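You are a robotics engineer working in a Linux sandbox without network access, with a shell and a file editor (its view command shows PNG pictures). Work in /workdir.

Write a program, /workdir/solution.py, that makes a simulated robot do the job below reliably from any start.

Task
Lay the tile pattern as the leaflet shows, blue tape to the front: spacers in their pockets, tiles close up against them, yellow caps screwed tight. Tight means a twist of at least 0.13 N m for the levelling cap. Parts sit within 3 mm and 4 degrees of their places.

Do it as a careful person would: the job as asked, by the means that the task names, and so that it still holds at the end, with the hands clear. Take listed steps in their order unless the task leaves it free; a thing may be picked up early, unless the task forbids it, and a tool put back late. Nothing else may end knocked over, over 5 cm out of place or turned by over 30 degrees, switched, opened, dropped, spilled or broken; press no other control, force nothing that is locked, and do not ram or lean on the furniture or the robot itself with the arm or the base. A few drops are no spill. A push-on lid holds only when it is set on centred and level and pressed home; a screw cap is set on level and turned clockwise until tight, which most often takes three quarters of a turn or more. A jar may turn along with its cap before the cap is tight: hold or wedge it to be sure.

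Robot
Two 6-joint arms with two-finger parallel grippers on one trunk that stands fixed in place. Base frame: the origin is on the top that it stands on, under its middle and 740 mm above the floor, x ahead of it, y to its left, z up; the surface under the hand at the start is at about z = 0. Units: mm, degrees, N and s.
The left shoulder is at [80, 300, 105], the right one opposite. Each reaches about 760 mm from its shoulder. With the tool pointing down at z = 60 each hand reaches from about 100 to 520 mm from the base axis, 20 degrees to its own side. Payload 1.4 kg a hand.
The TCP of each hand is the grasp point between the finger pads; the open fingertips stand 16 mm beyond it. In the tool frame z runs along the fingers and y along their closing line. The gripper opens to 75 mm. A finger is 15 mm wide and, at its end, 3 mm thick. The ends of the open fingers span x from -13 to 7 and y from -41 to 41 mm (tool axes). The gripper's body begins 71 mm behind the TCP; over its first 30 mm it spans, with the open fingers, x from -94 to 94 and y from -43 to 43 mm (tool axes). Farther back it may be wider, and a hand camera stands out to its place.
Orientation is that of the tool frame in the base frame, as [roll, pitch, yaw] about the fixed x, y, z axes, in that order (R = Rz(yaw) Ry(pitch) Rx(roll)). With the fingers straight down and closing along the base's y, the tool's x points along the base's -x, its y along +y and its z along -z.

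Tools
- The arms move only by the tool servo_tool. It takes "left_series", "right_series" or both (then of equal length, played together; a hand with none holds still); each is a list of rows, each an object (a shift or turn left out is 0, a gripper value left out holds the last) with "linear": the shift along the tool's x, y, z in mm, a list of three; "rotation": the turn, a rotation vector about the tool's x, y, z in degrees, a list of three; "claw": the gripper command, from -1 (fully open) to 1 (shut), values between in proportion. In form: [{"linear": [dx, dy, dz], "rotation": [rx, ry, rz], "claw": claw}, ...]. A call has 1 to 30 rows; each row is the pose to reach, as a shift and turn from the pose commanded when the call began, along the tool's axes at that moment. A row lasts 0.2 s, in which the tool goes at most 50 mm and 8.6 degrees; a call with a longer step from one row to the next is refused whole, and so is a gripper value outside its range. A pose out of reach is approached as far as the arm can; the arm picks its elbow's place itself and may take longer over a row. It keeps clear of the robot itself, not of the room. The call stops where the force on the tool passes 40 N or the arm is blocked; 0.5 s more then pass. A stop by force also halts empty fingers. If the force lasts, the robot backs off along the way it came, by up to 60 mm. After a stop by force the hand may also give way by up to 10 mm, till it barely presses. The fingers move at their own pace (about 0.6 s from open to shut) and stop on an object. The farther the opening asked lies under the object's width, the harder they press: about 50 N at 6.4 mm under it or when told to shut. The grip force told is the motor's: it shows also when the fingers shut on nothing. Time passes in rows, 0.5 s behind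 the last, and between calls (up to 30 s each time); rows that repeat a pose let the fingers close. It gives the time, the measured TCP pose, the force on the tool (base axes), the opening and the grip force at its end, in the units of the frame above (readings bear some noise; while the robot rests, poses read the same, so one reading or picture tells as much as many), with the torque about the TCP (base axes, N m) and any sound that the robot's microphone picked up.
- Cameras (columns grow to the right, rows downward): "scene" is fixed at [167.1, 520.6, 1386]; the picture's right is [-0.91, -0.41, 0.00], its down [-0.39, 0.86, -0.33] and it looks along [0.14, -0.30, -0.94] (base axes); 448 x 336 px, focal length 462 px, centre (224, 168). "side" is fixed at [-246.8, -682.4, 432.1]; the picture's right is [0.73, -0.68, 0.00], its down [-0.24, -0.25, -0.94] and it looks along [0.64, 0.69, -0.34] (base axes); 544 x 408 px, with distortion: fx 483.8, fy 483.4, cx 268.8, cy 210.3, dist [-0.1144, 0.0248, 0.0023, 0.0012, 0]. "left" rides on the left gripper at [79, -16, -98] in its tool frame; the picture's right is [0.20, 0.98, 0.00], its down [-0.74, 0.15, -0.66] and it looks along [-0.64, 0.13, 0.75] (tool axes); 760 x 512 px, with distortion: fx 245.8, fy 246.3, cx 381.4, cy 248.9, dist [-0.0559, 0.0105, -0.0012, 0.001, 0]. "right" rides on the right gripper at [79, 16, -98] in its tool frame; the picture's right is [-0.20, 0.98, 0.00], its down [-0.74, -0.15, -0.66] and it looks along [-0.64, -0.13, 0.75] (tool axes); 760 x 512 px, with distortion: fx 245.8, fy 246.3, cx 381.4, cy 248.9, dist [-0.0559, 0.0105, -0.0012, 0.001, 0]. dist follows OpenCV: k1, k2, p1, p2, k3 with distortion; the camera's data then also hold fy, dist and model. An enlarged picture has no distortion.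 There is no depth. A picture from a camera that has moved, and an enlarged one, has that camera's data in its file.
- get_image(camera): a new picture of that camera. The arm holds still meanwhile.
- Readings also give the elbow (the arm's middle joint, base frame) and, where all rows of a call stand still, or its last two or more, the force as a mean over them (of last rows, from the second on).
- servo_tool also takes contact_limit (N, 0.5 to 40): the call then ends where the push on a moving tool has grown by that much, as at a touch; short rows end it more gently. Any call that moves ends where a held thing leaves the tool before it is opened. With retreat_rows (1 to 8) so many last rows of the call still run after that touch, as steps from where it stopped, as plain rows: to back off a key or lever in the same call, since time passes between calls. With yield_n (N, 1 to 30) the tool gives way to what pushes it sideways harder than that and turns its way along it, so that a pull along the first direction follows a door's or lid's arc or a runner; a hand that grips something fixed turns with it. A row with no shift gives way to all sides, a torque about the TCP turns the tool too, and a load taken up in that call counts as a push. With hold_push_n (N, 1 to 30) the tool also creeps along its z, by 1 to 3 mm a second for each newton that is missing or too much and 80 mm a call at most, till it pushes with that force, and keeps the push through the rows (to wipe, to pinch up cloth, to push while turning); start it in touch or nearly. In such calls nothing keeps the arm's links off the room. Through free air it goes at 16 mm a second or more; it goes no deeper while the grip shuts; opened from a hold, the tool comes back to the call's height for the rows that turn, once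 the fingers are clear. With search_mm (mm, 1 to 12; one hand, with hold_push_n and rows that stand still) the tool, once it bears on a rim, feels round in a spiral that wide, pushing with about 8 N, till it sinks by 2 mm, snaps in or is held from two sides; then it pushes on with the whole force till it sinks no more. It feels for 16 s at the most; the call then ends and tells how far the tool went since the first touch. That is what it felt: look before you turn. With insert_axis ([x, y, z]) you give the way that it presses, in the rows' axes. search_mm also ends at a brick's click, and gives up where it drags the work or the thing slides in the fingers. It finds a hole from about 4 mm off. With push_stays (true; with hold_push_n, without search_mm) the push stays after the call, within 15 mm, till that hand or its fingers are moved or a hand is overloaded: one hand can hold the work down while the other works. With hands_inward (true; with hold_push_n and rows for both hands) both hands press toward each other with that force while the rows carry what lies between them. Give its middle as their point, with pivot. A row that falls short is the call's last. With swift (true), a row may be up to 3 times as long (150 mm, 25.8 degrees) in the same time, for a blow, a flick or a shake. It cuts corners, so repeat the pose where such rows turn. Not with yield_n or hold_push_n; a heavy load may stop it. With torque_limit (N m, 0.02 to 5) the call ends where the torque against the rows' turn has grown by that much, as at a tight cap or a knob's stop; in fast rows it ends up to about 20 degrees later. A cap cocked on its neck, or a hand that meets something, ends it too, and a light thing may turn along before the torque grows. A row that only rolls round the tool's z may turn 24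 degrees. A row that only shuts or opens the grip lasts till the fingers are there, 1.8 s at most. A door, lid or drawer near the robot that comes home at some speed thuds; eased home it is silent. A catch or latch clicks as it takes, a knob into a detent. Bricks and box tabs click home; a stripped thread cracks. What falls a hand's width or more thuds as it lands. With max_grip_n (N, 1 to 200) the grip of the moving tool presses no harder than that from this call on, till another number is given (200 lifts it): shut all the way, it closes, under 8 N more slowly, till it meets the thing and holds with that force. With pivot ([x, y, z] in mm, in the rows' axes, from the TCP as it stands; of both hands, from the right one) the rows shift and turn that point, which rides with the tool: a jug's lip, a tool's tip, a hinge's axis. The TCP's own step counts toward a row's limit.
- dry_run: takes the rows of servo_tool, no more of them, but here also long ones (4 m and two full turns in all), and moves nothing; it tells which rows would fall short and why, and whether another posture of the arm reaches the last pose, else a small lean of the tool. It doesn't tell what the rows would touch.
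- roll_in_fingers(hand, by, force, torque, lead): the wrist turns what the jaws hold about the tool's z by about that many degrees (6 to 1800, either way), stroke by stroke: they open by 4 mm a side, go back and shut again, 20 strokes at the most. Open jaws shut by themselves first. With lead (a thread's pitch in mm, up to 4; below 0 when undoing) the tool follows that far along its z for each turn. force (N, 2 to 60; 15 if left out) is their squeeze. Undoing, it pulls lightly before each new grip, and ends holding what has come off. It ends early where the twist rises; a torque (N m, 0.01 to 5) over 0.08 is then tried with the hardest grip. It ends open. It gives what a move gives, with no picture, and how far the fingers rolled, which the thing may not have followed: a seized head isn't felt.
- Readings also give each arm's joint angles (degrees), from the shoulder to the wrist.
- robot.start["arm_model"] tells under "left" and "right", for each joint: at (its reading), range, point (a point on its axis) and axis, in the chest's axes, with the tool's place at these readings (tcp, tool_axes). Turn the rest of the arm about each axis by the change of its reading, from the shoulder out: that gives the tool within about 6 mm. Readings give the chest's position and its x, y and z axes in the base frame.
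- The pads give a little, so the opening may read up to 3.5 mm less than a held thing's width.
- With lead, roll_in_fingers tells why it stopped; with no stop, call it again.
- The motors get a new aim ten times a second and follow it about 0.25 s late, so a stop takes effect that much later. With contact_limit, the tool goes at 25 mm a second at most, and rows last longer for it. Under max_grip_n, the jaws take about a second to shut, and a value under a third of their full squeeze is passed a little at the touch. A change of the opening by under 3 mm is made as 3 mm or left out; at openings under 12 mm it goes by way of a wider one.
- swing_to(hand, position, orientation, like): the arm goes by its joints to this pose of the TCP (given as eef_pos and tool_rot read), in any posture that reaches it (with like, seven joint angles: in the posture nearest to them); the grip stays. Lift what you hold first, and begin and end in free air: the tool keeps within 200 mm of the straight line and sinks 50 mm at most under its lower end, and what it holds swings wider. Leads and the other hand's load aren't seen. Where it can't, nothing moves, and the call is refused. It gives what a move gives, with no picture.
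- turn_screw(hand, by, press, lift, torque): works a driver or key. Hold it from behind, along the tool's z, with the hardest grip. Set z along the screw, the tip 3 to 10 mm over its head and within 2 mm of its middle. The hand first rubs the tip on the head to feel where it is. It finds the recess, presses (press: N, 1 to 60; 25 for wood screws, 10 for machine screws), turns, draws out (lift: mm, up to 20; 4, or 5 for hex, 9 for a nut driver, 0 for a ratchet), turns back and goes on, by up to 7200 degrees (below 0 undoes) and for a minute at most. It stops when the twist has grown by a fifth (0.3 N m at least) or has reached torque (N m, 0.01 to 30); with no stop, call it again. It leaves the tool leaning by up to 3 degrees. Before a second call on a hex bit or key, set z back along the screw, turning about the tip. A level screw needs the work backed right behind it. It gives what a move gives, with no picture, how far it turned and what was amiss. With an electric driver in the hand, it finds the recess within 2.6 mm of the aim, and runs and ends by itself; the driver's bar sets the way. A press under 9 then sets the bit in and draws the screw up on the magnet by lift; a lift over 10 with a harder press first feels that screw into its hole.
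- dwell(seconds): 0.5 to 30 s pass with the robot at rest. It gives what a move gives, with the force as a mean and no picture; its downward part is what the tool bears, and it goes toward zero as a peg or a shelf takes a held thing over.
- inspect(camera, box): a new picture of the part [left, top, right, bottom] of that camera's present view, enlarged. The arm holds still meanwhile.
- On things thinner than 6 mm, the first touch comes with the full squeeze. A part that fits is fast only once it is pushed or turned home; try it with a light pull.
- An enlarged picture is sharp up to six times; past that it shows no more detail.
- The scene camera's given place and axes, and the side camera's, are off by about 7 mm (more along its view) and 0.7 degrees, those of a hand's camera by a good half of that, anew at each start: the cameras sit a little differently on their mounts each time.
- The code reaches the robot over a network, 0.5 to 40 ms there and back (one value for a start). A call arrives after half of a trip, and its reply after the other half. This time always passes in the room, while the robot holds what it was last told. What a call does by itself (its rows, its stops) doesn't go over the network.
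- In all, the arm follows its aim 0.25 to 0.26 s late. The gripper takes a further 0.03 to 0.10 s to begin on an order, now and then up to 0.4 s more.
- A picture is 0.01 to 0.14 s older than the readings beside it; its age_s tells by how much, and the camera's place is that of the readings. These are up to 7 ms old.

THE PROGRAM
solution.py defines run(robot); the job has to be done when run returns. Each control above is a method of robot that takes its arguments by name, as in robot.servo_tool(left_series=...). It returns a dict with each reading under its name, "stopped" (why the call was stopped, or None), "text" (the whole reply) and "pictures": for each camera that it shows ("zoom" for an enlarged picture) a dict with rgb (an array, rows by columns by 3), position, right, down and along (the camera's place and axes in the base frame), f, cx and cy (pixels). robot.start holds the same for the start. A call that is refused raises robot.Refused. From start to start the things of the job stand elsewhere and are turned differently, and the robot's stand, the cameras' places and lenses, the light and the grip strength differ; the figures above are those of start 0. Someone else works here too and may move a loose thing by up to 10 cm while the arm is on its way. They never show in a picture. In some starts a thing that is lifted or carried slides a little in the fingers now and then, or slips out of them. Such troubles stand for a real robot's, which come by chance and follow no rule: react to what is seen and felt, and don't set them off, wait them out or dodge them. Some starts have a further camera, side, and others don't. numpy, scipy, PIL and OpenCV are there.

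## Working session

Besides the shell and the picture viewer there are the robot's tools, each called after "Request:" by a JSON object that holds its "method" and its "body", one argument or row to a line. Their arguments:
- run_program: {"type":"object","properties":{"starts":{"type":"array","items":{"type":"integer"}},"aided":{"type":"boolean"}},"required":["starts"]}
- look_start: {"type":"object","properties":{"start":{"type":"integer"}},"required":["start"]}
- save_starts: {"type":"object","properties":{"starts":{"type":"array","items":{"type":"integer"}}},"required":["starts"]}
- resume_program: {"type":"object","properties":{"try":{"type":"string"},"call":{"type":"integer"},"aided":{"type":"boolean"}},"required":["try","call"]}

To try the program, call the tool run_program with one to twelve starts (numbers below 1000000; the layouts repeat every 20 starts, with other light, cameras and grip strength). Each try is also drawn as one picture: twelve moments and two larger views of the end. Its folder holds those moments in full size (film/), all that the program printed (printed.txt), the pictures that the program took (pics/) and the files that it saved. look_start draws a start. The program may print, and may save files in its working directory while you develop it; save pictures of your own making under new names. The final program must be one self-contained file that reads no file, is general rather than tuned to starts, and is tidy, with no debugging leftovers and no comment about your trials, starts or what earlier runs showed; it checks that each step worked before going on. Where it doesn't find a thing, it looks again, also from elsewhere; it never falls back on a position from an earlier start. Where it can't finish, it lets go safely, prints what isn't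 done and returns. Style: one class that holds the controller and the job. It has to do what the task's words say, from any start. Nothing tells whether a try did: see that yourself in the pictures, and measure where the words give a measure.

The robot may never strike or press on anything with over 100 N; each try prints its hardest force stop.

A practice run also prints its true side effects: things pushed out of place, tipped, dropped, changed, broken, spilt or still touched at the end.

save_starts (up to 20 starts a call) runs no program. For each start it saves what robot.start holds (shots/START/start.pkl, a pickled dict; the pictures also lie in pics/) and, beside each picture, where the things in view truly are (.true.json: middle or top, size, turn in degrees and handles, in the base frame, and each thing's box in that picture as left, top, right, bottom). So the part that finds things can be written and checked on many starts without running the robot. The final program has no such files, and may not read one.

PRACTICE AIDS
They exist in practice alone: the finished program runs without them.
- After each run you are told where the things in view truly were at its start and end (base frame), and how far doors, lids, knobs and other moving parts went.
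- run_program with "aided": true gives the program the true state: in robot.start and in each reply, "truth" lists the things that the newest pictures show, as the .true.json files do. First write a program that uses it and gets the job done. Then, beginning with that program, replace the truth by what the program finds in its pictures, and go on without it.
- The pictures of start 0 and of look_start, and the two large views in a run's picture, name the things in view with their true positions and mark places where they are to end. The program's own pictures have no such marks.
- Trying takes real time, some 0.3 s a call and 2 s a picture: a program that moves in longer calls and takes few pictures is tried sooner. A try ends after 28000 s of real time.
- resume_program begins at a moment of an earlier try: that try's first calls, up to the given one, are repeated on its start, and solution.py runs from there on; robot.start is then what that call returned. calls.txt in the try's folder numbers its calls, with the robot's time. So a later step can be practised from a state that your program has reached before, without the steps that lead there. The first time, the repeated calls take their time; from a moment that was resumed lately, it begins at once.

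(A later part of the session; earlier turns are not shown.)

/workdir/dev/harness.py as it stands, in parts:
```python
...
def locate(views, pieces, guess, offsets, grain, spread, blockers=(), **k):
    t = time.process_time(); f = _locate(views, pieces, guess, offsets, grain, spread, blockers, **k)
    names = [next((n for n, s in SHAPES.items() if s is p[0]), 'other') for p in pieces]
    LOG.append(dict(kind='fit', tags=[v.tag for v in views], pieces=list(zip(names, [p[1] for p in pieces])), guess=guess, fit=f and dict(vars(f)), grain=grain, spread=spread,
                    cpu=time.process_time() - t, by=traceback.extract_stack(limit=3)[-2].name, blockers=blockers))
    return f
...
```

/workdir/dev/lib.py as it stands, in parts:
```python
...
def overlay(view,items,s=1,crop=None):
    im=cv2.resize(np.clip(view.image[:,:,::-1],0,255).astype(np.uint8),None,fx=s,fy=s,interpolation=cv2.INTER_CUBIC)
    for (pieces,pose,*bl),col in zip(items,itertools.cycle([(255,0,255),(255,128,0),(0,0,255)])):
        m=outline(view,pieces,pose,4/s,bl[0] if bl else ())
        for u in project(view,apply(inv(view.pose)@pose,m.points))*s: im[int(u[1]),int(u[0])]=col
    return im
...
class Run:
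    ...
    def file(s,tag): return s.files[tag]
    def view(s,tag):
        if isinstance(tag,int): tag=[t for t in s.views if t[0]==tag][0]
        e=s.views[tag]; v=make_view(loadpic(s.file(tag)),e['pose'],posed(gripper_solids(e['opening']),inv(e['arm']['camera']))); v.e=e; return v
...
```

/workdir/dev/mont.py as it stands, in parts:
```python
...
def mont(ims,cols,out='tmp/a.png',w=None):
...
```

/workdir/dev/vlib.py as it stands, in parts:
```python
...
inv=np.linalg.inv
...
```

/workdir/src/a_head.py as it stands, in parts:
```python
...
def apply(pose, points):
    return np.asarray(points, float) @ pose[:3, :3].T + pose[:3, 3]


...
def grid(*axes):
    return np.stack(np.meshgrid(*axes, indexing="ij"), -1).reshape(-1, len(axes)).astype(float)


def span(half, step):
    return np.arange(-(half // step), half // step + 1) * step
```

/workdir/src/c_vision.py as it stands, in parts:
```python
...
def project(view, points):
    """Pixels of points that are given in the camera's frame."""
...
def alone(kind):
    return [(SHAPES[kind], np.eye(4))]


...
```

```bash
cd /workdir; cat src/d_kin.py src/e_motion.py src/f_look.py
```

```text
# Kinematics. An arm's model holds its joints' offsets, gains and sag, and the offsets of its foot and its hand.

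def make_arm(start, hand):
    given, chest = start["arm_model"][hand], np.array(start["chest position"], float)
    axes = np.array(given["axis"], float)[JOINTS]
    tool = np.eye(4)
    tool[:3, :3] = Rotation.from_matrix(np.array(given["tool_axes"]).T).as_matrix()
    tool[:3, 3] = given["tcp"] + chest
    arm = Record(name=hand, axes=axes / norm(axes, axis=1)[:, None], points=np.array(given["point"])[JOINTS] + chest,
                 zero=np.array(given["at"])[JOINTS], limits=np.array(given["range"])[JOINTS], tool=tool,
                 model=np.zeros(len(MODEL_SPREAD)), sightings=[], held=None, sag=np.zeros(6), drive=np.zeros(6),
                 play=np.zeros(6), command=tool_reading(start, hand))
    arm.foot = arm.points[0]
    arm.motors = motor_angles(arm, start)
    arm.camera = inv(arm.command) @ camera_pose(start["pictures"][hand])
    arm.lens = make_view(start["pictures"][hand], np.eye(4))
    return arm


def tool_reading(reply, hand):
    pose = np.eye(4)
    pose[:3, :3] = Rotation.from_euler("xyz", reply[hand + "_tool_rot"], degrees=True).as_matrix()
    pose[:3, 3] = reply[hand + "_eef_pos"]
    return pose


def motor_angles(arm, reply):
    """The joint angles, made finer by the reading of the tool's pose."""
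    angles = np.array(reply[arm.name + "_joint angles"], float)[JOINTS]
    finer = solve(arm, tool_reading(reply, arm.name)[None], angles, chain)[0][0]
    return np.clip(finer, angles - 0.05, angles + 0.05)


def chain(arm, angles):
    """Tool poses as the motors tell them for rows of joint angles, and their Jacobians."""
    count = len(angles)
    turns = Rotation.from_rotvec(((angles - arm.zero)[..., None] * arm.axes).reshape(-1, 3), degrees=True)
    steps = np.tile(np.eye(4), (count, 6, 1, 1))
    steps[..., :3, :3] = turns.as_matrix().reshape(count, 6, 3, 3)
    steps[..., :3, 3] = arm.points - np.einsum("njab,jb->nja", steps[..., :3, :3], arm.points)
    for joint in range(1, 6):
        steps[:, joint] = steps[:, joint - 1] @ steps[:, joint]
    poses = steps[:, 5] @ arm.tool
    axes = np.einsum("njab,jb->nja", steps[..., :3, :3], arm.axes)
    points = np.einsum("njab,jb->nja", steps[..., :3, :3], arm.points) + steps[..., :3, 3]
    speeds = np.radians(np.cross(axes, poses[:, None, :3, 3] - points))
    return poses, np.concatenate([speeds, axes], 2).transpose(0, 2, 1)


def true_chain(arm, angles, model=None):
    """The same for the hand as it truly stands."""
    model = arm.model if model is None else model
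    bent = angles + model[:6] + model[6:12] * np.radians(angles - MID_POSTURE)
    bent[:, 1:4] += model[12:15] * chain(arm, angles)[1][:, 2, 1:4] / 5
    poses, jacobians = chain(arm, bent)
    foot = frame(*arm.foot)
    return foot @ twist(model[15:21]) @ inv(foot) @ poses @ twist(model[21:27]), jacobians


def solve(arm, targets, near=None, forward=true_chain):
    """Joint angles for these tool poses, and how many degrees they keep from the joints' limits."""
    if near is None:
        toward = bearing(targets[:, :3, 3] - 44 * targets[:, :3, 0] - 150 * targets[:, :3, 2] - arm.foot)
        heading = bearing(targets[:, :3, 1]) - 90
        near = np.tile(MID_POSTURE, (len(targets), 1)).astype(float)
        near[:, 0] = toward * arm.axes[0, 2]
        near[:, 5] = wrap(heading - toward) * np.sign(arm.axes[5, 2])
    angles = np.array(np.broadcast_to(near, (len(targets), 6)))
    for _ in range(12):
        poses, jacobians = forward(arm, angles)
        turn = Rotation.from_matrix(targets[:, :3, :3] @ poses[:, :3, :3].transpose(0, 2, 1)).as_rotvec(degrees=True)
        error = np.c_[targets[:, :3, 3] - poses[:, :3, 3], turn]
        if np.abs(error).max() < 0.01:
            break
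        back = jacobians.transpose(0, 2, 1)
        step = np.linalg.solve(back @ jacobians + 1e-3 * np.eye(6), back @ error[..., None])[..., 0]
        angles += step * np.minimum(1, 25 / (np.abs(step).max(1, keepdims=True) + 1e-9))
    room = np.minimum(angles - arm.limits[:, 0], arm.limits[:, 1] - angles).min(1)
    return angles, np.where(np.abs(error).max(1) < 0.2, room, -90)


def solve_leaning(arm, targets, near=None):
    """As solve, but where a pose is too far or too high for the wrist, the tool leans out about its tips."""
    targets = targets.copy()
    for _ in range(10):
        angles, room = solve(arm, targets, near)
        excess = angles[:, 3] - (arm.limits[3, 1] - 1.5)
        if excess.max() < 0.3:
            break
        toward = np.radians(angles[:, 0] * arm.axes[0, 2])
        axes = np.c_[np.sin(toward), -np.cos(toward), 0 * toward] * np.clip(0.55 * excess, 0, 15)[:, None]
        tips = targets[:, :3, 3] + FINGERTIP * targets[:, :3, 2]
        targets[:, :3, :3] = Rotation.from_rotvec(axes, degrees=True).as_matrix() @ targets[:, :3, :3]
        targets[:, :3, 3] = tips - FINGERTIP * targets[:, :3, 2]
        near = angles
    return angles, room


def calibrate(arms, board):
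    """Fits the arms' models and the level board's pose to the board as the hands saw it; gives that pose."""
    arms = [arm for arm in arms if arm.sightings]
    count = len(MODEL_SPREAD)

    def misfits(values):
        back, parts = inv(frame(*values[:4])), []
        for arm, model in zip(arms, values[4:].reshape(-1, count)):
            hands = true_chain(arm, np.array([s.angles for s in arm.sightings]), model)[0]
            errors = untwist(back @ hands @ arm.camera @ np.array([s.board for s in arm.sightings]))
            errors = errors / np.array([s.doubt for s in arm.sightings])
            parts.append(errors / (1 + np.square(errors).sum(1, keepdims=True) / 30) ** 0.25)
        anchor = (values[:4] - begin[:4]) / [30, 30, 30, 5]
        return np.r_[np.concatenate(parts).ravel(), (values[4:].reshape(-1, count) / MODEL_SPREAD).ravel(), anchor]

    begin = np.r_[board[:3, 3], yaw_of(board), np.concatenate([arm.model for arm in arms])]
    values = least_squares(misfits, begin, x_scale="jac", max_nfev=25).x
    for arm, model in zip(arms, values[4:].reshape(-1, count)):
        arm.model = model
    return frame(*values[:4])


class TileSetter:
    """Drives the two arms and does the job."""

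    def __init__(self, robot):
        self.robot = robot
        self.reply = robot.start
        self.arms = {hand: make_arm(robot.start, hand) for hand in HANDS}
        self.active = None
        self.board = None
        self.parts = []

    # Moving

    def hand(self, arm):
        """Where the hand truly is."""
        return true_chain(arm, (arm.motors - arm.play)[None])[0][0]

    def opening(self, arm):
        return self.reply[arm.name + "_gripper_width"]

    def send(self, arm, commands, opening=None, **options):
        """Has the servo follow these commanded poses; gives the reason if it stopped."""
        poses, last = [], arm.command
        for command in commands:
            step = untwist(inv(last) @ command)
            poses += list(between(last, command, int(max(norm(step[:3]) / 46, norm(step[3:]) / 8)) + 1))
            last = command
        for first in range(0, len(poses), 30):
            batch = np.array(poses[first:first + 30])
            rows = [{"linear": step[:3].tolist(), "rotation": step[3:].tolist()} for step in untwist(inv(arm.command) @ batch)]
            if opening is not None:
                rows[0]["claw"] = float(np.clip(1 - 2 * opening / FULL_OPENING, -1, 1))
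            self.reply = self.robot.servo_tool(**{arm.name + "_series": rows}, **options)
            arm.motors = motor_angles(arm, self.reply)
            if self.reply["stopped"]:
                arm.command = tool_reading(self.reply, arm.name)
                return self.reply["stopped"]
            arm.command = batch[-1]
        return None

    def follow(self, arm, path, touching=False, **options):
        """Takes the joints through these angles, commanding ahead of them by their sag, friction and backlash."""
        last, commands = arm.motors - arm.play, []
        for angles in path:
            moves = np.abs(angles - last) > 0.025
            arm.drive = np.where(moves, np.sign(angles - last), arm.drive)
            last = np.where(moves, angles, last)
            commands.append(last + arm.sag + arm.drive * (FRICTION + BACKLASH))
        commands = np.clip(commands, arm.limits[:, 0] + 0.1, arm.limits[:, 1] - 0.1)
        stopped = self.send(arm, chain(arm, commands)[0], **options)
        arm.play = arm.drive * BACKLASH
        if not stopped and not touching:
            arm.sag = np.clip(commands[-1] - arm.motors - arm.drive * FRICTION, -4, 4)
        return stopped

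    def move(self, arm, *targets, step=12, **options):
        """Straight moves from pose to pose."""
        poses = [self.hand(arm)]
        for target in targets:
            change = untwist(inv(poses[-1]) @ target)
            poses += list(between(poses[-1], target, int(max(norm(change[:3]) / step, norm(change[3:]) / 6)) + 1))
        return self.follow(arm, solve_leaning(arm, np.array(poses[1:]), arm.motors)[0], **options)

    def settle(self, arm, target, within=0.6, tries=4):
        """Corrects the hand's pose till the fingertips are that near to the target's."""
        for _ in range(tries):
            error = untwist(frame(z=-FINGERTIP) @ inv(target) @ self.hand(arm) @ frame(z=FINGERTIP))
            if norm(error[:3]) < within and norm(error[3:]) < within:
                break
            self.move(arm, target)

    def travel(self, arm, target, **options):
        """Up, across above everything, and down to the target."""
        if self.active not in (None, arm):
            self.park(self.active)
        self.active = arm
        here = self.hand(arm)
        hanging = max(FINGERTIP, norm(arm.held.in_hand[:3, 3]) + 6) if arm.held else FINGERTIP
        level = self.board[2, 3] + HEIGHT["spacer"] + 14 + hanging
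        tops = np.array([frame(z=max(level - pose[2, 3], 0)) @ pose for pose in (here, target)])
        rise = solve_leaning(arm, between(here, tops[0], int((tops[0, 2, 3] - here[2, 3]) / 14) + 1), arm.motors)[0]
        fall = solve_leaning(arm, between(target, tops[1], int((tops[1, 2, 3] - target[2, 3]) / 14) + 1))[0][::-1]
        fall = np.r_[fall, solve_leaning(arm, target[None])[0]]
        change = fall[0] - rise[-1]
        count = int(max(norm(tops[1, :3, 3] - tops[0, :3, 3]) / 34, abs(change[5]) / 7, np.abs(change).max() / 7)) + 2
        share = np.linspace(0, 1, count + 1)[1:-1]
        share -= 0.07 * np.sin(2 * np.pi * share)
        swing = rise[-1] + share[:, None] * change
        poses = true_chain(arm, swing)[0]
        bulge = (1 - np.cos(np.radians(change[0] / 2))) * 4 * share * (1 - share)
        poses[:, :2, 3] -= bulge[:, None] * (poses[:, :2, 3] - arm.foot[:2])
        poses[:, 2, 3] = tops[0, 2, 3] + share * (tops[1, 2, 3] - tops[0, 2, 3])
        return self.follow(arm, np.r_[rise, solve_leaning(arm, poses, swing)[0], fall], **options)

    def park(self, arm):
        """Takes the arm out of the other one's way."""
        self.active = arm
        self.travel(arm, frame(*arm.foot[:2], 150, 25 * SIDE[arm.name]) @ frame(x=250) @ DOWN)
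        self.active = None

    def set_fingers(self, arm, opening, **options):
        self.send(arm, [arm.command], opening, **options)

    # Looking

    def look(self, arm, points=None):
        """A picture from the hand: the whole of it, or the part that shows these points, enlarged."""
        camera = self.hand(arm) @ arm.camera
        if points is None:
            picture = self.robot.get_image(camera=arm.name)["pictures"][arm.name]
        else:
            pixels, size = project(arm.lens, apply(inv(camera), points)), arm.lens.size
            extent = size * np.clip((np.ptp(pixels, axis=0) / size).max(), 1 / 5, 0.9)
            corner = np.clip((pixels.min(0) + pixels.max(0) - extent) / 2, 0, size - extent)
            box = np.r_[corner, corner + extent].round().tolist()
            picture = self.robot.inspect(camera=arm.name, box=box)["pictures"]["zoom"]
        return make_view(picture, camera, posed(gripper_solids(self.opening(arm)), inv(arm.camera)))

    def outlook(self, arm, point, distance):
        """A pose from which the camera sees this point clear of the fingers, or None."""
        choices = grid(span(100, 20), np.arange(0, 26, 5))
        toward = bearing(point - arm.foot)
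        poses = twist(np.outer(toward + choices[:, 0], np.eye(6)[5])) @ twist(np.outer(-choices[:, 1], np.eye(6)[4])) @ DOWN
        poses[:, :3, 3] = point - poses[:, :3, :3] @ (arm.camera[:3, 3] + distance * np.array([-0.33, 0, 0.944]))
        angles, room = solve(arm, poses)
        cost = choices[:, 1] + 0.05 * np.abs(choices[:, 0]) + 0.03 * np.abs(angles - arm.motors).max(1)
        usable = (room > 2) & (poses[:, 2, 3] > self.board[2, 3] + 60) & (norm(poses[:, :2, 3] - arm.foot[:2], axis=1) > 170)
        return poses[np.where(usable, cost, np.inf).argmin()] if usable.any() else None

    # Calibrating

    def find_board(self):
        picture = self.robot.start["pictures"]["scene"]
        fit = board_by_its_tape(make_view(picture, camera_pose(picture)), 2 * BOARD_THICKNESS)
        self.board = frame(*fit.pose[:3, 3], yaw_of(fit.pose))

    def find_fingers(self, arm):
        """Learns how the camera sits on the hand from a picture of the open fingers."""
        hand = self.hand(arm)
        view = self.look(arm, apply(hand, grid([-12, 16], [-52, 52], [0, 24])))
        view.solids = []
        offsets = grid(span(12, 1.2), span(11, 1.2), span(14, 1.2), [0], [0], [0])
        fit = locate([view], [(finger_shape(self.opening(arm)), np.eye(4))], hand, offsets, 1.2, [8, 8, 8, 0.03, 0.03, 0.03], finest=0.4)
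        if not fit or fit.quality < 0.6:
            return False
        arm.camera = inv(twist(fit.offset)) @ arm.camera
        return True

    def calibrate_arm(self, arm):
        """Looks at the board from various postures and fits the arm's model to what it saw."""
        fingers_found = False
        for number, (turn, lean, roll, height, back) in enumerate(POSTURES):
            toward = bearing(self.board[:3, 3] - arm.foot)
            pose = frame(*self.board[:3, 3] + [0, 0, height], toward - turn * SIDE[arm.name]) @ twist([-back, 0, 0, roll, -lean, 0]) @ DOWN
            poses = twist(np.outer(np.arange(0, 250, 10), -frame(yaw=toward)[:, 0] @ np.eye(4, 6))) @ pose
            self.travel(arm, poses[(solve(arm, poses)[1] > 2).argmax()], opening=FULL_OPENING)
            fingers_found = fingers_found or number > 1 and self.find_fingers(arm)
            view = self.look(arm)
            if len(arm.sightings) < 3:
                offsets = grid(span(60, 7), span(60, 7), span(12, 12), span(4, 4), span(4, 4), span(9, 3))
                fit = locate([view], alone("board"), self.board, offsets, 7, [40, 40, 20, 5, 5, 6], tries=6, finest=1.5)
            else:
                offsets = grid(span(18, 4), span(18, 4), span(8, 8), span(2, 2), span(2, 2), span(3, 1.5))
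                fit = locate([view], alone("board"), self.board, offsets, 4, [15, 15, 10, 2, 2, 3], finest=1.5)
            if fit and fit.quality > 0.4:
                doubt = np.hypot(fit.doubt, [0.4, 0.4, 0.4, 0.08, 0.08, 0.08])
                arm.sightings.append(Record(angles=arm.motors - arm.play, board=inv(view.pose) @ fit.pose, doubt=doubt))
                self.board = calibrate(self.arms.values(), self.board)
```

```bash
cd /workdir; cat dev/harness.py dev/lib.py dev/mont.py dev/e4.py dev/build.sh
```

```text
# ---- development harness (not part of the final program)
import pickle, time, traceback
np.set_printoptions(precision=2, suppress=True, linewidth=200)
LOG = []; PICS = []
class Spy:
    def __init__(s, robot): s._r = robot; s.start = robot.start; s.Refused = robot.Refused; s.n = 0; s.last = None
    def __getattr__(s, name):
        f = getattr(s._r, name)
        def call(**k):
            r = f(**k); s.n += 1; s.last = r
            if name in ('get_image', 'inspect'): s.pic = (s.n, 'zoom' if name == 'inspect' else k['camera']); PICS.append(s.pic)
            else:
                LOG.append(dict(kind='call', n=s.n, name=name, k=k, r={a: b for a, b in r.items() if a not in ('pictures', 'truth')}))
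                if r['stopped']: print('   STOP', s.n, r['stopped'])
            return r
        return call
JOB = None
_make_view, _locate, _refine = make_view, locate, refine
def make_view(picture, pose, solids=()):
    v = _make_view(picture, pose, solids); v.tag = getattr(JOB.robot, 'pic', None) if JOB else None; return v
def locate(views, pieces, guess, offsets, grain, spread, blockers=(), **k):
    t = time.process_time(); f = _locate(views, pieces, guess, offsets, grain, spread, blockers, **k)
    names = [next((n for n, s in SHAPES.items() if s is p[0]), 'other') for p in pieces]
    LOG.append(dict(kind='fit', tags=[v.tag for v in views], pieces=list(zip(names, [p[1] for p in pieces])), guess=guess, fit=f and dict(vars(f)), grain=grain, spread=spread,
                    cpu=time.process_time() - t, by=traceback.extract_stack(limit=3)[-2].name, blockers=blockers))
    return f
def armstate(a): return {k: (v.copy() if isinstance(v, np.ndarray) else v) for k, v in vars(a).items() if k in ('name', 'model', 'sag', 'drive', 'play', 'command', 'motors', 'camera')}
class Dev(TileSetter):
    def look(s, arm, *a, **k):
        v = super().look(arm, *a, **k)
        LOG.append(dict(kind='view', tag=v.tag, pose=v.pose, arm=armstate(arm), opening=s.opening(arm), board=s.board, note=getattr(s, 'note', ''), held=arm.held and dict(vars(arm.held))))
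        return v
    def follow(s, arm, path, **k):
        before = armstate(arm); r = super().follow(arm, path, **k)
        LOG.append(dict(kind='follow', n=s.robot.n, before=before, after=armstate(arm), goal=np.array(path[-1]), k=k, rows=len(path), by=traceback.extract_stack(limit=3)[-3].name)); return r
    def say(s, *a): print('[%d %.0fs]' % (s.robot.n, s.reply['t']), *a)
def start_dev(robot, cls):
    global JOB
    JOB = cls(Spy(robot)); JOB.robot.pic = (0, 'scene'); return JOB
def save_log():
    pickle.dump(dict(log=LOG, pics=PICS, start={k: v for k, v in JOB.robot.start.items() if k != 'pictures'}, board=JOB.board,
                     arms={h: {k: v for k, v in vars(a).items() if k != 'lens'} for h, a in JOB.arms.items()}, parts=JOB.parts), open('log.pkl', 'wb'))
import sys,time,os,pickle,json,glob; sys.path.insert(0,'/workdir/dev')
exec(''.join(open(f'/workdir/src/{n}.py').read() for n in('a_head','b_shapes','c_vision','d_kin')))
from vlib import loadpic,mont
np.set_printoptions(precision=2,suppress=True,linewidth=200)
def overlay(view,items,s=1,crop=None):
    im=cv2.resize(np.clip(view.image[:,:,::-1],0,255).astype(np.uint8),None,fx=s,fy=s,interpolation=cv2.INTER_CUBIC)
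    for (pieces,pose,*bl),col in zip(items,itertools.cycle([(255,0,255),(255,128,0),(0,0,255)])):
        m=outline(view,pieces,pose,4/s,bl[0] if bl else ())
        for u in project(view,apply(inv(view.pose)@pose,m.points))*s: im[int(u[1]),int(u[0])]=col
    return im
def shape_opt(groups,make,g0,gs,spread,reaches,verbose=True):
    """groups: list of Record(views=[(view,arg)], pose, blockers). make(g,arg)->shape"""
    g=np.array(g0,float); gs=np.array(gs,float); free=np.nonzero(gs>0)[0]
    for G in groups: G.off=np.zeros(6)
    for reach in reaches:
        obs=[]
        for gi,G in enumerate(groups):
            pose=G.pose@twist(G.off)
            for v,arg in G.views:
                S=make(g,arg); m=outline(v,[(S,np.eye(4))],pose,4,getattr(G,'blockers',()))
                if len(m.points)<6: continue
                tc=inv(v.pose); eye=inv(tc@pose)[:3,3]
                def E(S): return np.r_[S.edges,flank_edges(S,eye)]
                e=E(S)[m.index]; t=norm(m.points-e[:,:3],axis=1)/norm(e[:,3:6]-e[:,:3],axis=1)
                loc=apply(tc@pose,m.points); px=project(v,loc); w=project(v,apply(tc@pose,m.points+.1*m.ways))-px; w/=norm(w,axis=1)[:,None]+1e-12; n=np.c_[w[:,1],-w[:,0]]
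                win=np.maximum(reach*v.focal[0]/loc[:,2],2.); pl,stg=crossings(v,px,w,win,m.signs)
                vo=stg*np.exp(-.5*(pl/(win[:,None]*.6))**2); b=vo.argmax(1); r=np.arange(len(b)); d=pl[r,b]; wt=vo[r,b]
                Jp=np.stack([((project(v,apply(tc@G.pose@twist(G.off+.01*k),m.points))-px)*n).sum(1)/.01 for k in np.eye(6)],1)
                Jg=[]
                for k in free:
                    g2=g.copy(); g2[k]+=.01; e2=E(make(g2,arg))[m.index]; P=e2[:,:3]+t[:,None]*(e2[:,3:6]-e2[:,:3]); Jg.append(((project(v,apply(tc@pose,P))-px)*n).sum(1)/.01)
                obs.append((gi,np.array(Jg).T,Jp,d,wt,m.index,d*loc[:,2]/v.focal[0]))
        N=len(free)+6*len(groups); H=np.zeros((N,N)); bb=np.zeros(N)
        for gi,Jg,Jp,d,wt,_,_ in obs:
            idx=np.r_[np.arange(len(free)),len(free)+6*gi+np.arange(6)]; J=np.c_[Jg,Jp]; H[np.ix_(idx,idx)]+=J.T@(J*wt[:,None]); bb[idx]+=J.T@(wt*d)
        pr=1/np.r_[gs[free],np.tile(spread,len(groups))]**2; x0=np.r_[(g-g0)[free],np.concatenate([G.off for G in groups])]
        dx=np.linalg.solve(H+np.diag(pr),bb-pr*x0); g[free]+=dx[:len(free)]
        for gi,G in enumerate(groups): G.off+=dx[len(free)+6*gi:][:6]
    if verbose: print('g',g,'q %.2f'%np.mean(np.concatenate([o[4] for o in obs])),'rms px %.2f'%np.sqrt(np.average(np.concatenate([o[3] for o in obs])**2,weights=np.concatenate([o[4] for o in obs]))),'\n sd',np.sqrt(np.diag(inv(H+np.diag(pr))))[:len(free)])
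    return g,obs
class Run:
    def __init__(s,d):
        s.d=d if os.path.isdir(d) else glob.glob(f'/workdir/runs/{d}')[0]; s.D=pickle.load(open(s.d+'/log.pkl','rb')); s.log=s.D['log']
        s.views={e['tag']:e for e in s.log if e['kind']=='view'}; s.fits=[e for e in s.log if e['kind']=='fit']
        fs=sorted(glob.glob(s.d+'/pics/*.png'),key=lambda f:int(os.path.basename(f).split('_')[0])); tags=s.D.get('pics') or list(s.views); s.files=dict(zip(tags[::-1],fs[::-1]))
    def file(s,tag): return s.files[tag]
    def view(s,tag):
        if isinstance(tag,int): tag=[t for t in s.views if t[0]==tag][0]
        e=s.views[tag]; v=make_view(loadpic(s.file(tag)),e['pose'],posed(gripper_solids(e['opening']),inv(e['arm']['camera']))); v.e=e; return v
    def arm(s,h): return Record(**s.D['arms'][h])
    def draw(s,e,i=0,sc=1):
        v=s.view(e['tags'][i]); P=[(SHAPES[n] if n!='other' else finger_shape(v.e['opening']),T) for n,T in e['pieces']]
        if e['pieces'][0][0]=='other': v.solids=[]
        im=overlay(v,[(P,e['fit']['pose'] if e['fit'] else e['guess'],e['blockers'])],sc)
        cv2.putText(im,'%d %s q%.2f'%(e['tags'][i][0],e['by'],e['fit']['quality'] if e['fit'] else -1),(5,20),0,.6,(255,0,0),2); return im
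    def fitline(s,e):
        f=e['fit']; return '%s %s %s '%([t[0] for t in e['tags']],e['by'],e['pieces'][0][0])+('q%.2f n%d off %s cpu %.1f'%(f['quality'],f['seen'],f['offset'],e['cpu']) if f else 'None')
import sys,cv2,numpy as np
def mont(ims,cols,out='tmp/a.png',w=None):
    ims=[cv2.imread(i) if isinstance(i,str) else i for i in ims]
    ims=[cv2.cvtColor(i,cv2.COLOR_GRAY2BGR) if i.ndim==2 else i for i in ims]
    W=w or max(i.shape[1] for i in ims)
    ims=[cv2.resize(i,(W,int(round(i.shape[0]*W/i.shape[1]))),interpolation=cv2.INTER_AREA if i.shape[1]>W else cv2.INTER_CUBIC) for i in ims]
    H=max(i.shape[0] for i in ims)
    ims=[cv2.copyMakeBorder(i,0,H-i.shape[0],0,0,cv2.BORDER_CONSTANT) for i in ims]
    while len(ims)%cols: ims.append(np.zeros_like(ims[0]))
    cv2.imwrite(out,np.vstack([np.hstack(ims[r:r+cols]) for r in range(0,len(ims),cols)]))
if __name__=='__main__':
    mont(sys.argv[3:],int(sys.argv[1]),w=int(sys.argv[2]) or None)
def truths(j,name):
    tr=j.robot.start['truth']; b=[t for t in tr if 'board' in t['name']][0]; M=j.board@inv(frame(*b['centre'][:2],24,b['yaw']))
    return sorted([M@frame(*t['centre'][:2],t['foot_top_z'][0],t['yaw']) for t in tr if name in t['name']],key=lambda T:T[0,3])
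def run(robot):
    j=start_dev(robot,Dev); rng=np.random.default_rng(0)
    try:
        j.find_board()
        for h in HANDS: j.park(j.arms[h])
        for h in HANDS:
            a=j.arms[h]; j.calibrate_arm(a); j.say(h,len(a.sightings),a.model[:6],j.board[:3,3],yaw_of(j.board))
            j.note='survey'
            for dy,dx in((250,-90),(250,50),(400,50),(400,-90)):
                p=j.board[:3,3]+[dx,SIDE[h]*dy,0]; T=j.outlook(a,p,230)
                if T is None: j.say('no outlook',p); continue
                j.travel(a,T); j.look(a)
            j.note=''
        for kind,k,half in(('spacer',0,20),('cap',0,24),('tile',0,56)):
            L=[T for T in truths(j,kind) if T[1,3]<j.board[1,3]]
            if not L: continue
            P=L[k]; j.note=kind
            for hd,ln in((0,0),(80,15),(-70,8)):
                T=frame(*P[:2,3],P[2,3]+HEIGHT[kind]+32,hd)@pitched(-ln)@frame(x=10)@DOWN
                if solve(a,T[None])[1][0]<1: continue
                j.travel(a,T); j.look(a,apply(P,grid([-half,half],[-min(half,31),min(half,31)],[0,HEIGHT[kind]]))); LOG[-1]['part']=P
        j.note='small'; toward=bearing(j.board[:3,3]-a.foot)
        T=frame(*j.board[:2,3],75,toward+30)@pitched(-15)@frame(x=-50)@DOWN; j.travel(a,T)
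        for i in range(12):
            U=frame(*rng.uniform(-1,1,3)*[2,2,1])@T
            j.move(a,U); v=j.look(a); LOG[-1]['goal']=U; locate([v],alone('board'),j.board,np.zeros((1,6)),3,[5,5,5,1,1,1],finest=1)
        j.say('done')
    finally: save_log()
cd /workdir; cat src/[a-y]_*.py dev/harness.py "$@" > solution.py; python3 -m py_compile solution.py
```

```bash
cd /workdir; cat > dev/t.py <<'EOF'
from lib import *
ims=[]
for s in (1,3,5,7):
    R=Run(f'008_start{s}')
    for t,e in R.views.items():
        if e['note'] in('spacer','cap','tile'):
            print(s,t,e['note'])
            if s in (3,5): ims.append(cv2.imread(R.file(t)))
mont(ims[:16],4,w=480)
EOF
python3 dev/t.py; cat dev/vlib.py
```

```text
1 (55, 'zoom') spacer
1 (57, 'zoom') spacer
1 (60, 'zoom') spacer
1 (62, 'zoom') cap
1 (64, 'zoom') cap
1 (66, 'zoom') tile
1 (68, 'zoom') tile
1 (71, 'zoom') tile
3 (60, 'zoom') spacer
3 (62, 'zoom') spacer
3 (65, 'zoom') spacer
3 (67, 'zoom') cap
3 (69, 'zoom') cap
3 (72, 'zoom') cap
3 (74, 'zoom') tile
3 (76, 'zoom') tile
3 (79, 'zoom') tile
5 (60, 'zoom') spacer
5 (62, 'zoom') spacer
5 (65, 'zoom') spacer
5 (67, 'zoom') cap
5 (69, 'zoom') cap
5 (72, 'zoom') cap
5 (74, 'zoom') tile
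5 (76, 'zoom') tile
5 (79, 'zoom') tile
7 (60, 'zoom') spacer
7 (62, 'zoom') spacer
7 (65, 'zoom') spacer
7 (67, 'zoom') cap
7 (69, 'zoom') cap
7 (72, 'zoom') cap
7 (74, 'zoom') tile
7 (76, 'zoom') tile
7 (79, 'zoom') tile
import sys; sys.path.insert(0,'/workdir/dev')
from xlib import *
from mont import mont
import json,glob,os
np.set_printoptions(precision=2,suppress=True,linewidth=200)
def loadpic(f):
    p=json.load(open(f[:-4]+'.json')); p={k:(np.array(v) if isinstance(v,list) else v) for k,v in p.items()}
    p['rgb']=cv2.imread(f)[:,:,::-1].copy(); p['file']=f; return p
def camT(p):
    T=np.eye(4); T[:3,:3]=Rot.from_matrix(np.c_[p['right'],p['down'],p['along']]).as_matrix(); T[:3,3]=p['position']; return T
def pj(p,Xc):
    z=np.maximum(Xc[...,2],1e-3); x=Xc[...,0]/z; y=Xc[...,1]/z
    if 'dist' in p:
        k1,k2,p1,p2,k3=p['dist']; r2=np.minimum(x*x+y*y,6); g=1+k1*r2+k2*r2*r2
        x,y=x*g+2*p1*x*y+p2*(r2+2*x*x),y*g+p1*(r2+2*y*y)+2*p2*x*y
    return np.stack([p['cx']+p['f']*x,p['cy']+p.get('fy',p['f'])*y],-1)
def ap(T,X): return np.asarray(X,float)@T[:3,:3].T+T[:3,3]
inv=np.linalg.inv
def frame(x=0,y=0,z=0,yaw=0):
    T=np.eye(4); T[:3,:3]=Rot.from_euler('z',yaw,degrees=True).as_matrix(); T[:3,3]=x,y,z; return T
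def twist(v):
    T=np.eye(4); T[:3,:3]=Rot.from_rotvec(v[3:],degrees=True).as_matrix(); T[:3,3]=v[:3]; return T
def untwist(T): return np.r_[T[:3,3],Rot.from_matrix(T[:3,:3]).as_rotvec(degrees=True)]
def ortho(p,CO,ur,vr,res=1,z=0):
    U,V=np.meshgrid(np.arange(ur[0],ur[1],res),np.arange(vr[1],vr[0],-res))
    uv=pj(p,ap(CO,np.stack([U,V,U*0+z],-1))).astype(np.float32)-.5
    return cv2.remap(p['rgb'],uv[...,0],uv[...,1],cv2.INTER_LINEAR)
```

View /workdir/start0/pics/000_scene.png

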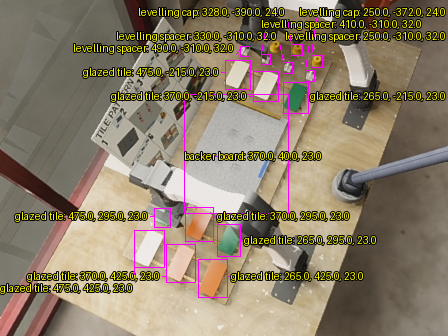

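View /workdir/tmp/a.png

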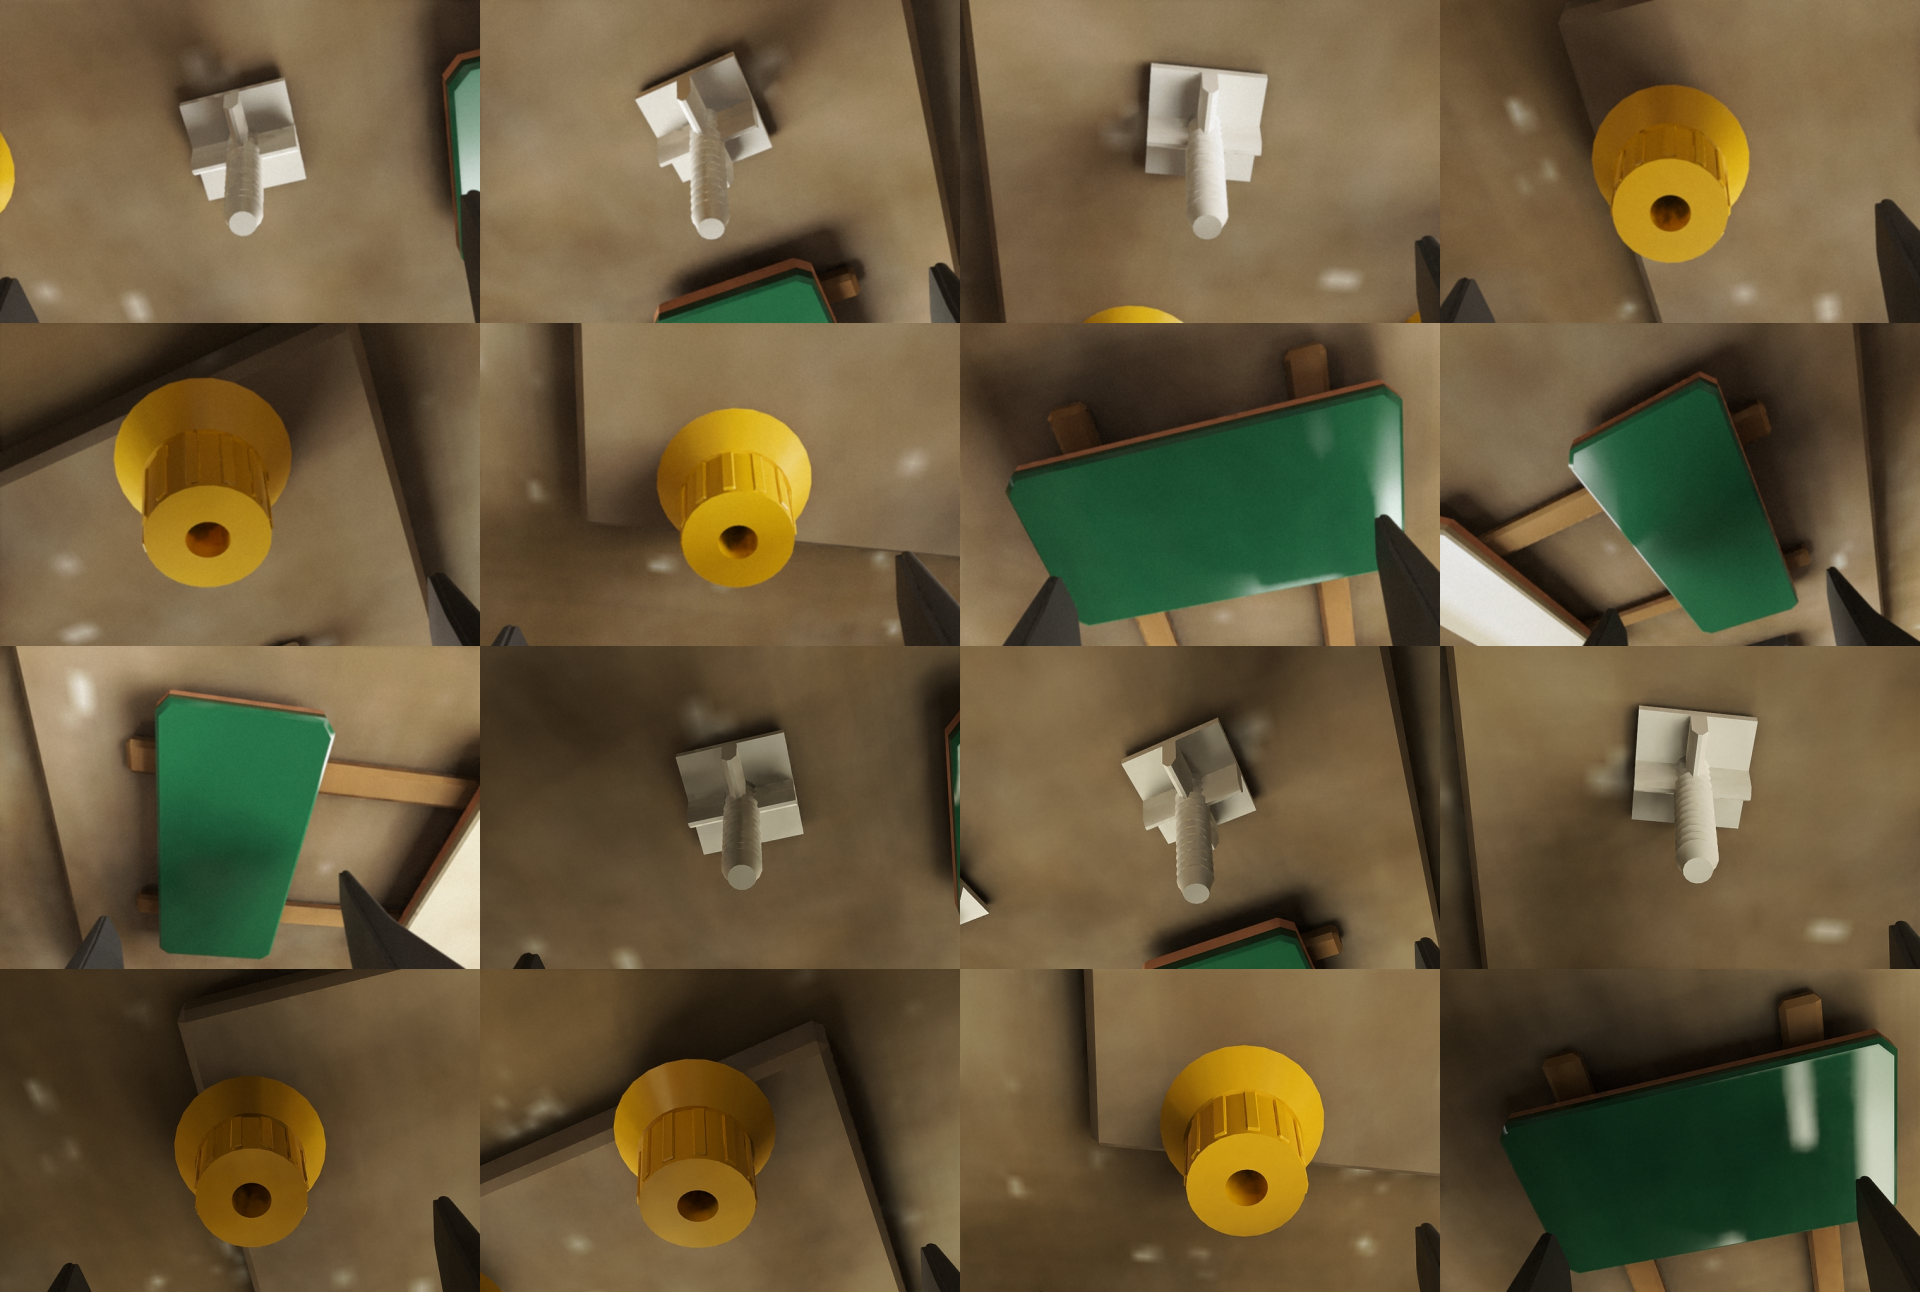

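```bash
cd /workdir; cat > dev/t.py <<'EOF'
from lib import *
def groups(kind,starts=(1,3,5,7,9,13,15)):
    G=[]
    for s in starts:
        R=Run(f'008_start{s}')
        for t,e in R.views.items():
            if e['note']==kind:
                v=R.view(t); P=e['part']
                offs=grid(span(12,1.5),span(12,1.5),span(4,4),[0],[0],span(12,4) if kind!='cap' else [0])
                f=locate([v],alone(kind),P,offs,1.5,[8,8,3,1,1,8 if kind!='cap' else .01])
                if f: G.append(Record(views=[(v,None)],pose=f.pose,q=f.quality,s=s,t=t,off0=f.offset))
    return G
if __name__=='__main__':
  ims=[]
  for kind in('spacer','cap','tile'):
    G=groups(kind)
    for g in G: print(kind,g.s,g.t,'%.2f'%g.q,g.off0)
    for g in G[3:6]:
        im=overlay(g.views[0][0],[(alone(kind),g.pose)],2)
        if kind!='tile':
            c=project(g.views[0][0],apply(inv(g.views[0][0].pose)@g.pose,[[0,0,16]]))[0]*2; x,y=int(c[0]),int(c[1]); im=im[max(y-330,0):y+330,max(x-330,0):x+330]
        ims.append(im)
  mont(ims,3,w=660)
EOF
time python3 dev/t.py
```

```text
spacer 1 (55, 'zoom') 0.61 [-4.89 -5.17  1.38 -0.57 -0.53 -0.96]
spacer 1 (57, 'zoom') 0.50 [-4.52 -5.89  0.88 -0.39 -0.34 -1.07]
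spacer 1 (60, 'zoom') 0.37 [-5.34 -4.    1.77 -0.93 -0.51 -0.83]
spacer 3 (60, 'zoom') 0.59 [ 1.71  2.43  0.8   0.41 -0.46  0.1 ]
spacer 3 (62, 'zoom') 0.49 [3.42 2.97 0.77 0.41 0.06 0.14]
spacer 3 (65, 'zoom') 0.60 [-0.08  3.36  0.91  0.4  -0.45  0.21]
spacer 5 (60, 'zoom') 0.63 [-1.09  4.21  1.79  0.53 -0.64  0.63]
spacer 5 (62, 'zoom') 0.57 [-0.48  3.73  1.59  0.35 -0.24  0.57]
spacer 5 (65, 'zoom') 0.66 [-1.58  5.39  2.56  0.41 -0.78  0.85]
spacer 7 (60, 'zoom') 0.64 [-2.93 -2.1  -0.    0.24 -0.31  0.6 ]
spacer 7 (62, 'zoom') 0.51 [-1.96 -1.57 -0.45  0.11 -0.06  0.39]
spacer 7 (65, 'zoom') 0.60 [-3.84 -1.57  0.11  0.05 -0.32  0.64]
spacer 9 (55, 'zoom') 0.63 [ 2.91 -2.47  1.69 -0.17 -0.96  0.38]
spacer 9 (57, 'zoom') 0.56 [ 2.31 -2.6   1.6  -0.42 -0.55  0.66]
spacer 9 (60, 'zoom') 0.62 [ 2.36 -2.42  2.04 -0.6  -1.21  0.72]
spacer 13 (52, 'zoom') 0.52 [ 3.99  2.58  2.81  0.76 -0.96 -0.59]
spacer 13 (54, 'zoom') 0.46 [ 4.3   3.51  2.06  0.82 -0.38 -0.54]
spacer 13 (57, 'zoom') 0.63 [ 4.61  2.61  2.8   0.44 -1.08 -0.78]
spacer 15 (55, 'zoom') 0.52 [-3.27  0.74  3.12  0.21 -0.46  0.3 ]
spacer 15 (57, 'zoom') 0.44 [-1.3   0.53  2.93  0.38 -0.48 -0.08]
spacer 15 (60, 'zoom') 0.38 [-3.5   2.71  3.29  0.09 -0.69  0.74]
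cap 1 (62, 'zoom') 0.56 [ 3.02 -9.15 -0.71 -2.01 -0.17 -0.  ]
cap 1 (64, 'zoom') 0.55 [ 2.92 -9.66 -0.24 -0.72  0.92 -0.  ]
cap 3 (67, 'zoom') 0.59 [-3.53 -0.72 -2.07  1.42 -1.03  0.  ]
cap 3 (69, 'zoom') 0.62 [-4.57  0.23 -1.    2.07  1.29  0.  ]
cap 3 (72, 'zoom') 0.58 [-4.28 -1.03 -1.89 -0.72 -1.07 -0.  ]
cap 5 (67, 'zoom') 0.59 [-5.92  3.03  0.78 -0.33 -1.8  -0.  ]
cap 5 (69, 'zoom') 0.59 [-3.61  2.82  1.93  1.67 -1.98 -0.  ]
cap 5 (72, 'zoom') 0.62 [-6.2   3.8   0.96 -0.86  0.19 -0.  ]
cap 7 (67, 'zoom') 0.58 [-3.42 -0.91 -2.97 -1.98 -0.11 -0.  ]
cap 7 (69, 'zoom') 0.63 [-3.2  -1.31 -2.05 -0.64 -2.16 -0.  ]
cap 7 (72, 'zoom') 0.59 [-3.71 -0.77 -2.54 -0.49  1.36 -0.  ]
cap 9 (62, 'zoom') 0.60 [ 3.08 -1.24  0.2  -2.39 -0.48 -0.  ]
cap 9 (64, 'zoom') 0.60 [ 3.36 -2.19  0.32 -1.19  0.67  0.  ]
cap 13 (59, 'zoom') 0.56 [-4.5   3.64  0.55  1.21 -1.11  0.  ]
cap 13 (61, 'zoom') 0.55 [-3.83  4.46  1.48 -0.47 -0.61 -0.  ]
cap 15 (62, 'zoom') 0.54 [-2.72 -0.12 -0.34 -1.44  0.19 -0.  ]
cap 15 (64, 'zoom') 0.55 [-2.08  0.01  1.13 -0.48 -1.82 -0.  ]
cap 15 (67, 'zoom') 0.55 [-2.72  0.22  0.62 -0.02  1.15  0.  ]
tile 1 (66, 'zoom') 0.47 [ 1.39 -3.22  0.65  0.08 -0.66 -1.02]
tile 1 (68, 'zoom') 0.39 [ 2.14 -3.49  1.22  0.34 -0.32 -0.91]
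tile 1 (71, 'zoom') 0.54 [ 1.16 -3.9   0.54 -0.08 -0.64 -0.97]
tile 3 (74, 'zoom') 0.39 [1.72 1.39 0.95 1.85 0.16 0.1 ]
tile 3 (76, 'zoom') 0.46 [ 3.75  2.51  2.06  0.26 -0.02 -0.07]
tile 3 (79, 'zoom') 0.48 [ 1.73  3.07 -0.06 -0.7  -0.89 -0.48]
tile 5 (74, 'zoom') 0.43 [-2.03  2.77  1.82  2.25 -0.71  0.24]
tile 5 (76, 'zoom') 0.45 [ 0.77  2.49  2.78  0.54 -0.49  0.14]
tile 5 (79, 'zoom') 0.55 [-1.73  4.06  1.65  0.23 -0.46  0.5 ]
tile 7 (74, 'zoom') 0.47 [-2.24 -1.13 -0.22  0.08 -0.    0.34]
tile 7 (76, 'zoom') 0.38 [-0.07 -1.12  0.91  0.85  0.01  0.01]
tile 7 (79, 'zoom') 0.54 [-2.89 -1.07 -0.24  0.04 -0.11  0.38]
tile 9 (66, 'zoom') 0.51 [ 1.37 -1.1   0.81 -0.29 -0.84  0.34]
tile 9 (68, 'zoom') 0.43 [ 2.45 -1.9   1.95  0.29 -0.58  0.31]
tile 9 (71, 'zoom') 0.58 [ 1.27 -1.93  1.12 -0.41 -0.89  0.5 ]
tile 13 (63, 'zoom') 0.48 [ 2.69  3.7   0.62  0.9  -0.21 -0.05]
tile 13 (65, 'zoom') 0.37 [ 2.73  2.19  2.17  0.74 -0.07 -0.1 ]
tile 13 (68, 'zoom') 0.44 [ 2.59  3.37  2.03  0.16 -0.23 -0.39]
tile 15 (69, 'zoom') 0.45 [-2.61 -1.07  1.81  0.2  -0.07  0.34]
tile 15 (71, 'zoom') 0.42 [-0.36 -0.72  3.12  0.42 -0.11  0.13]
tile 15 (74, 'zoom') 0.48 [-2.71 -0.29  2.36  0.11 -0.03  0.41]
real	0m15.879s
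user	0m19.451s
sys	0m0.489s
```

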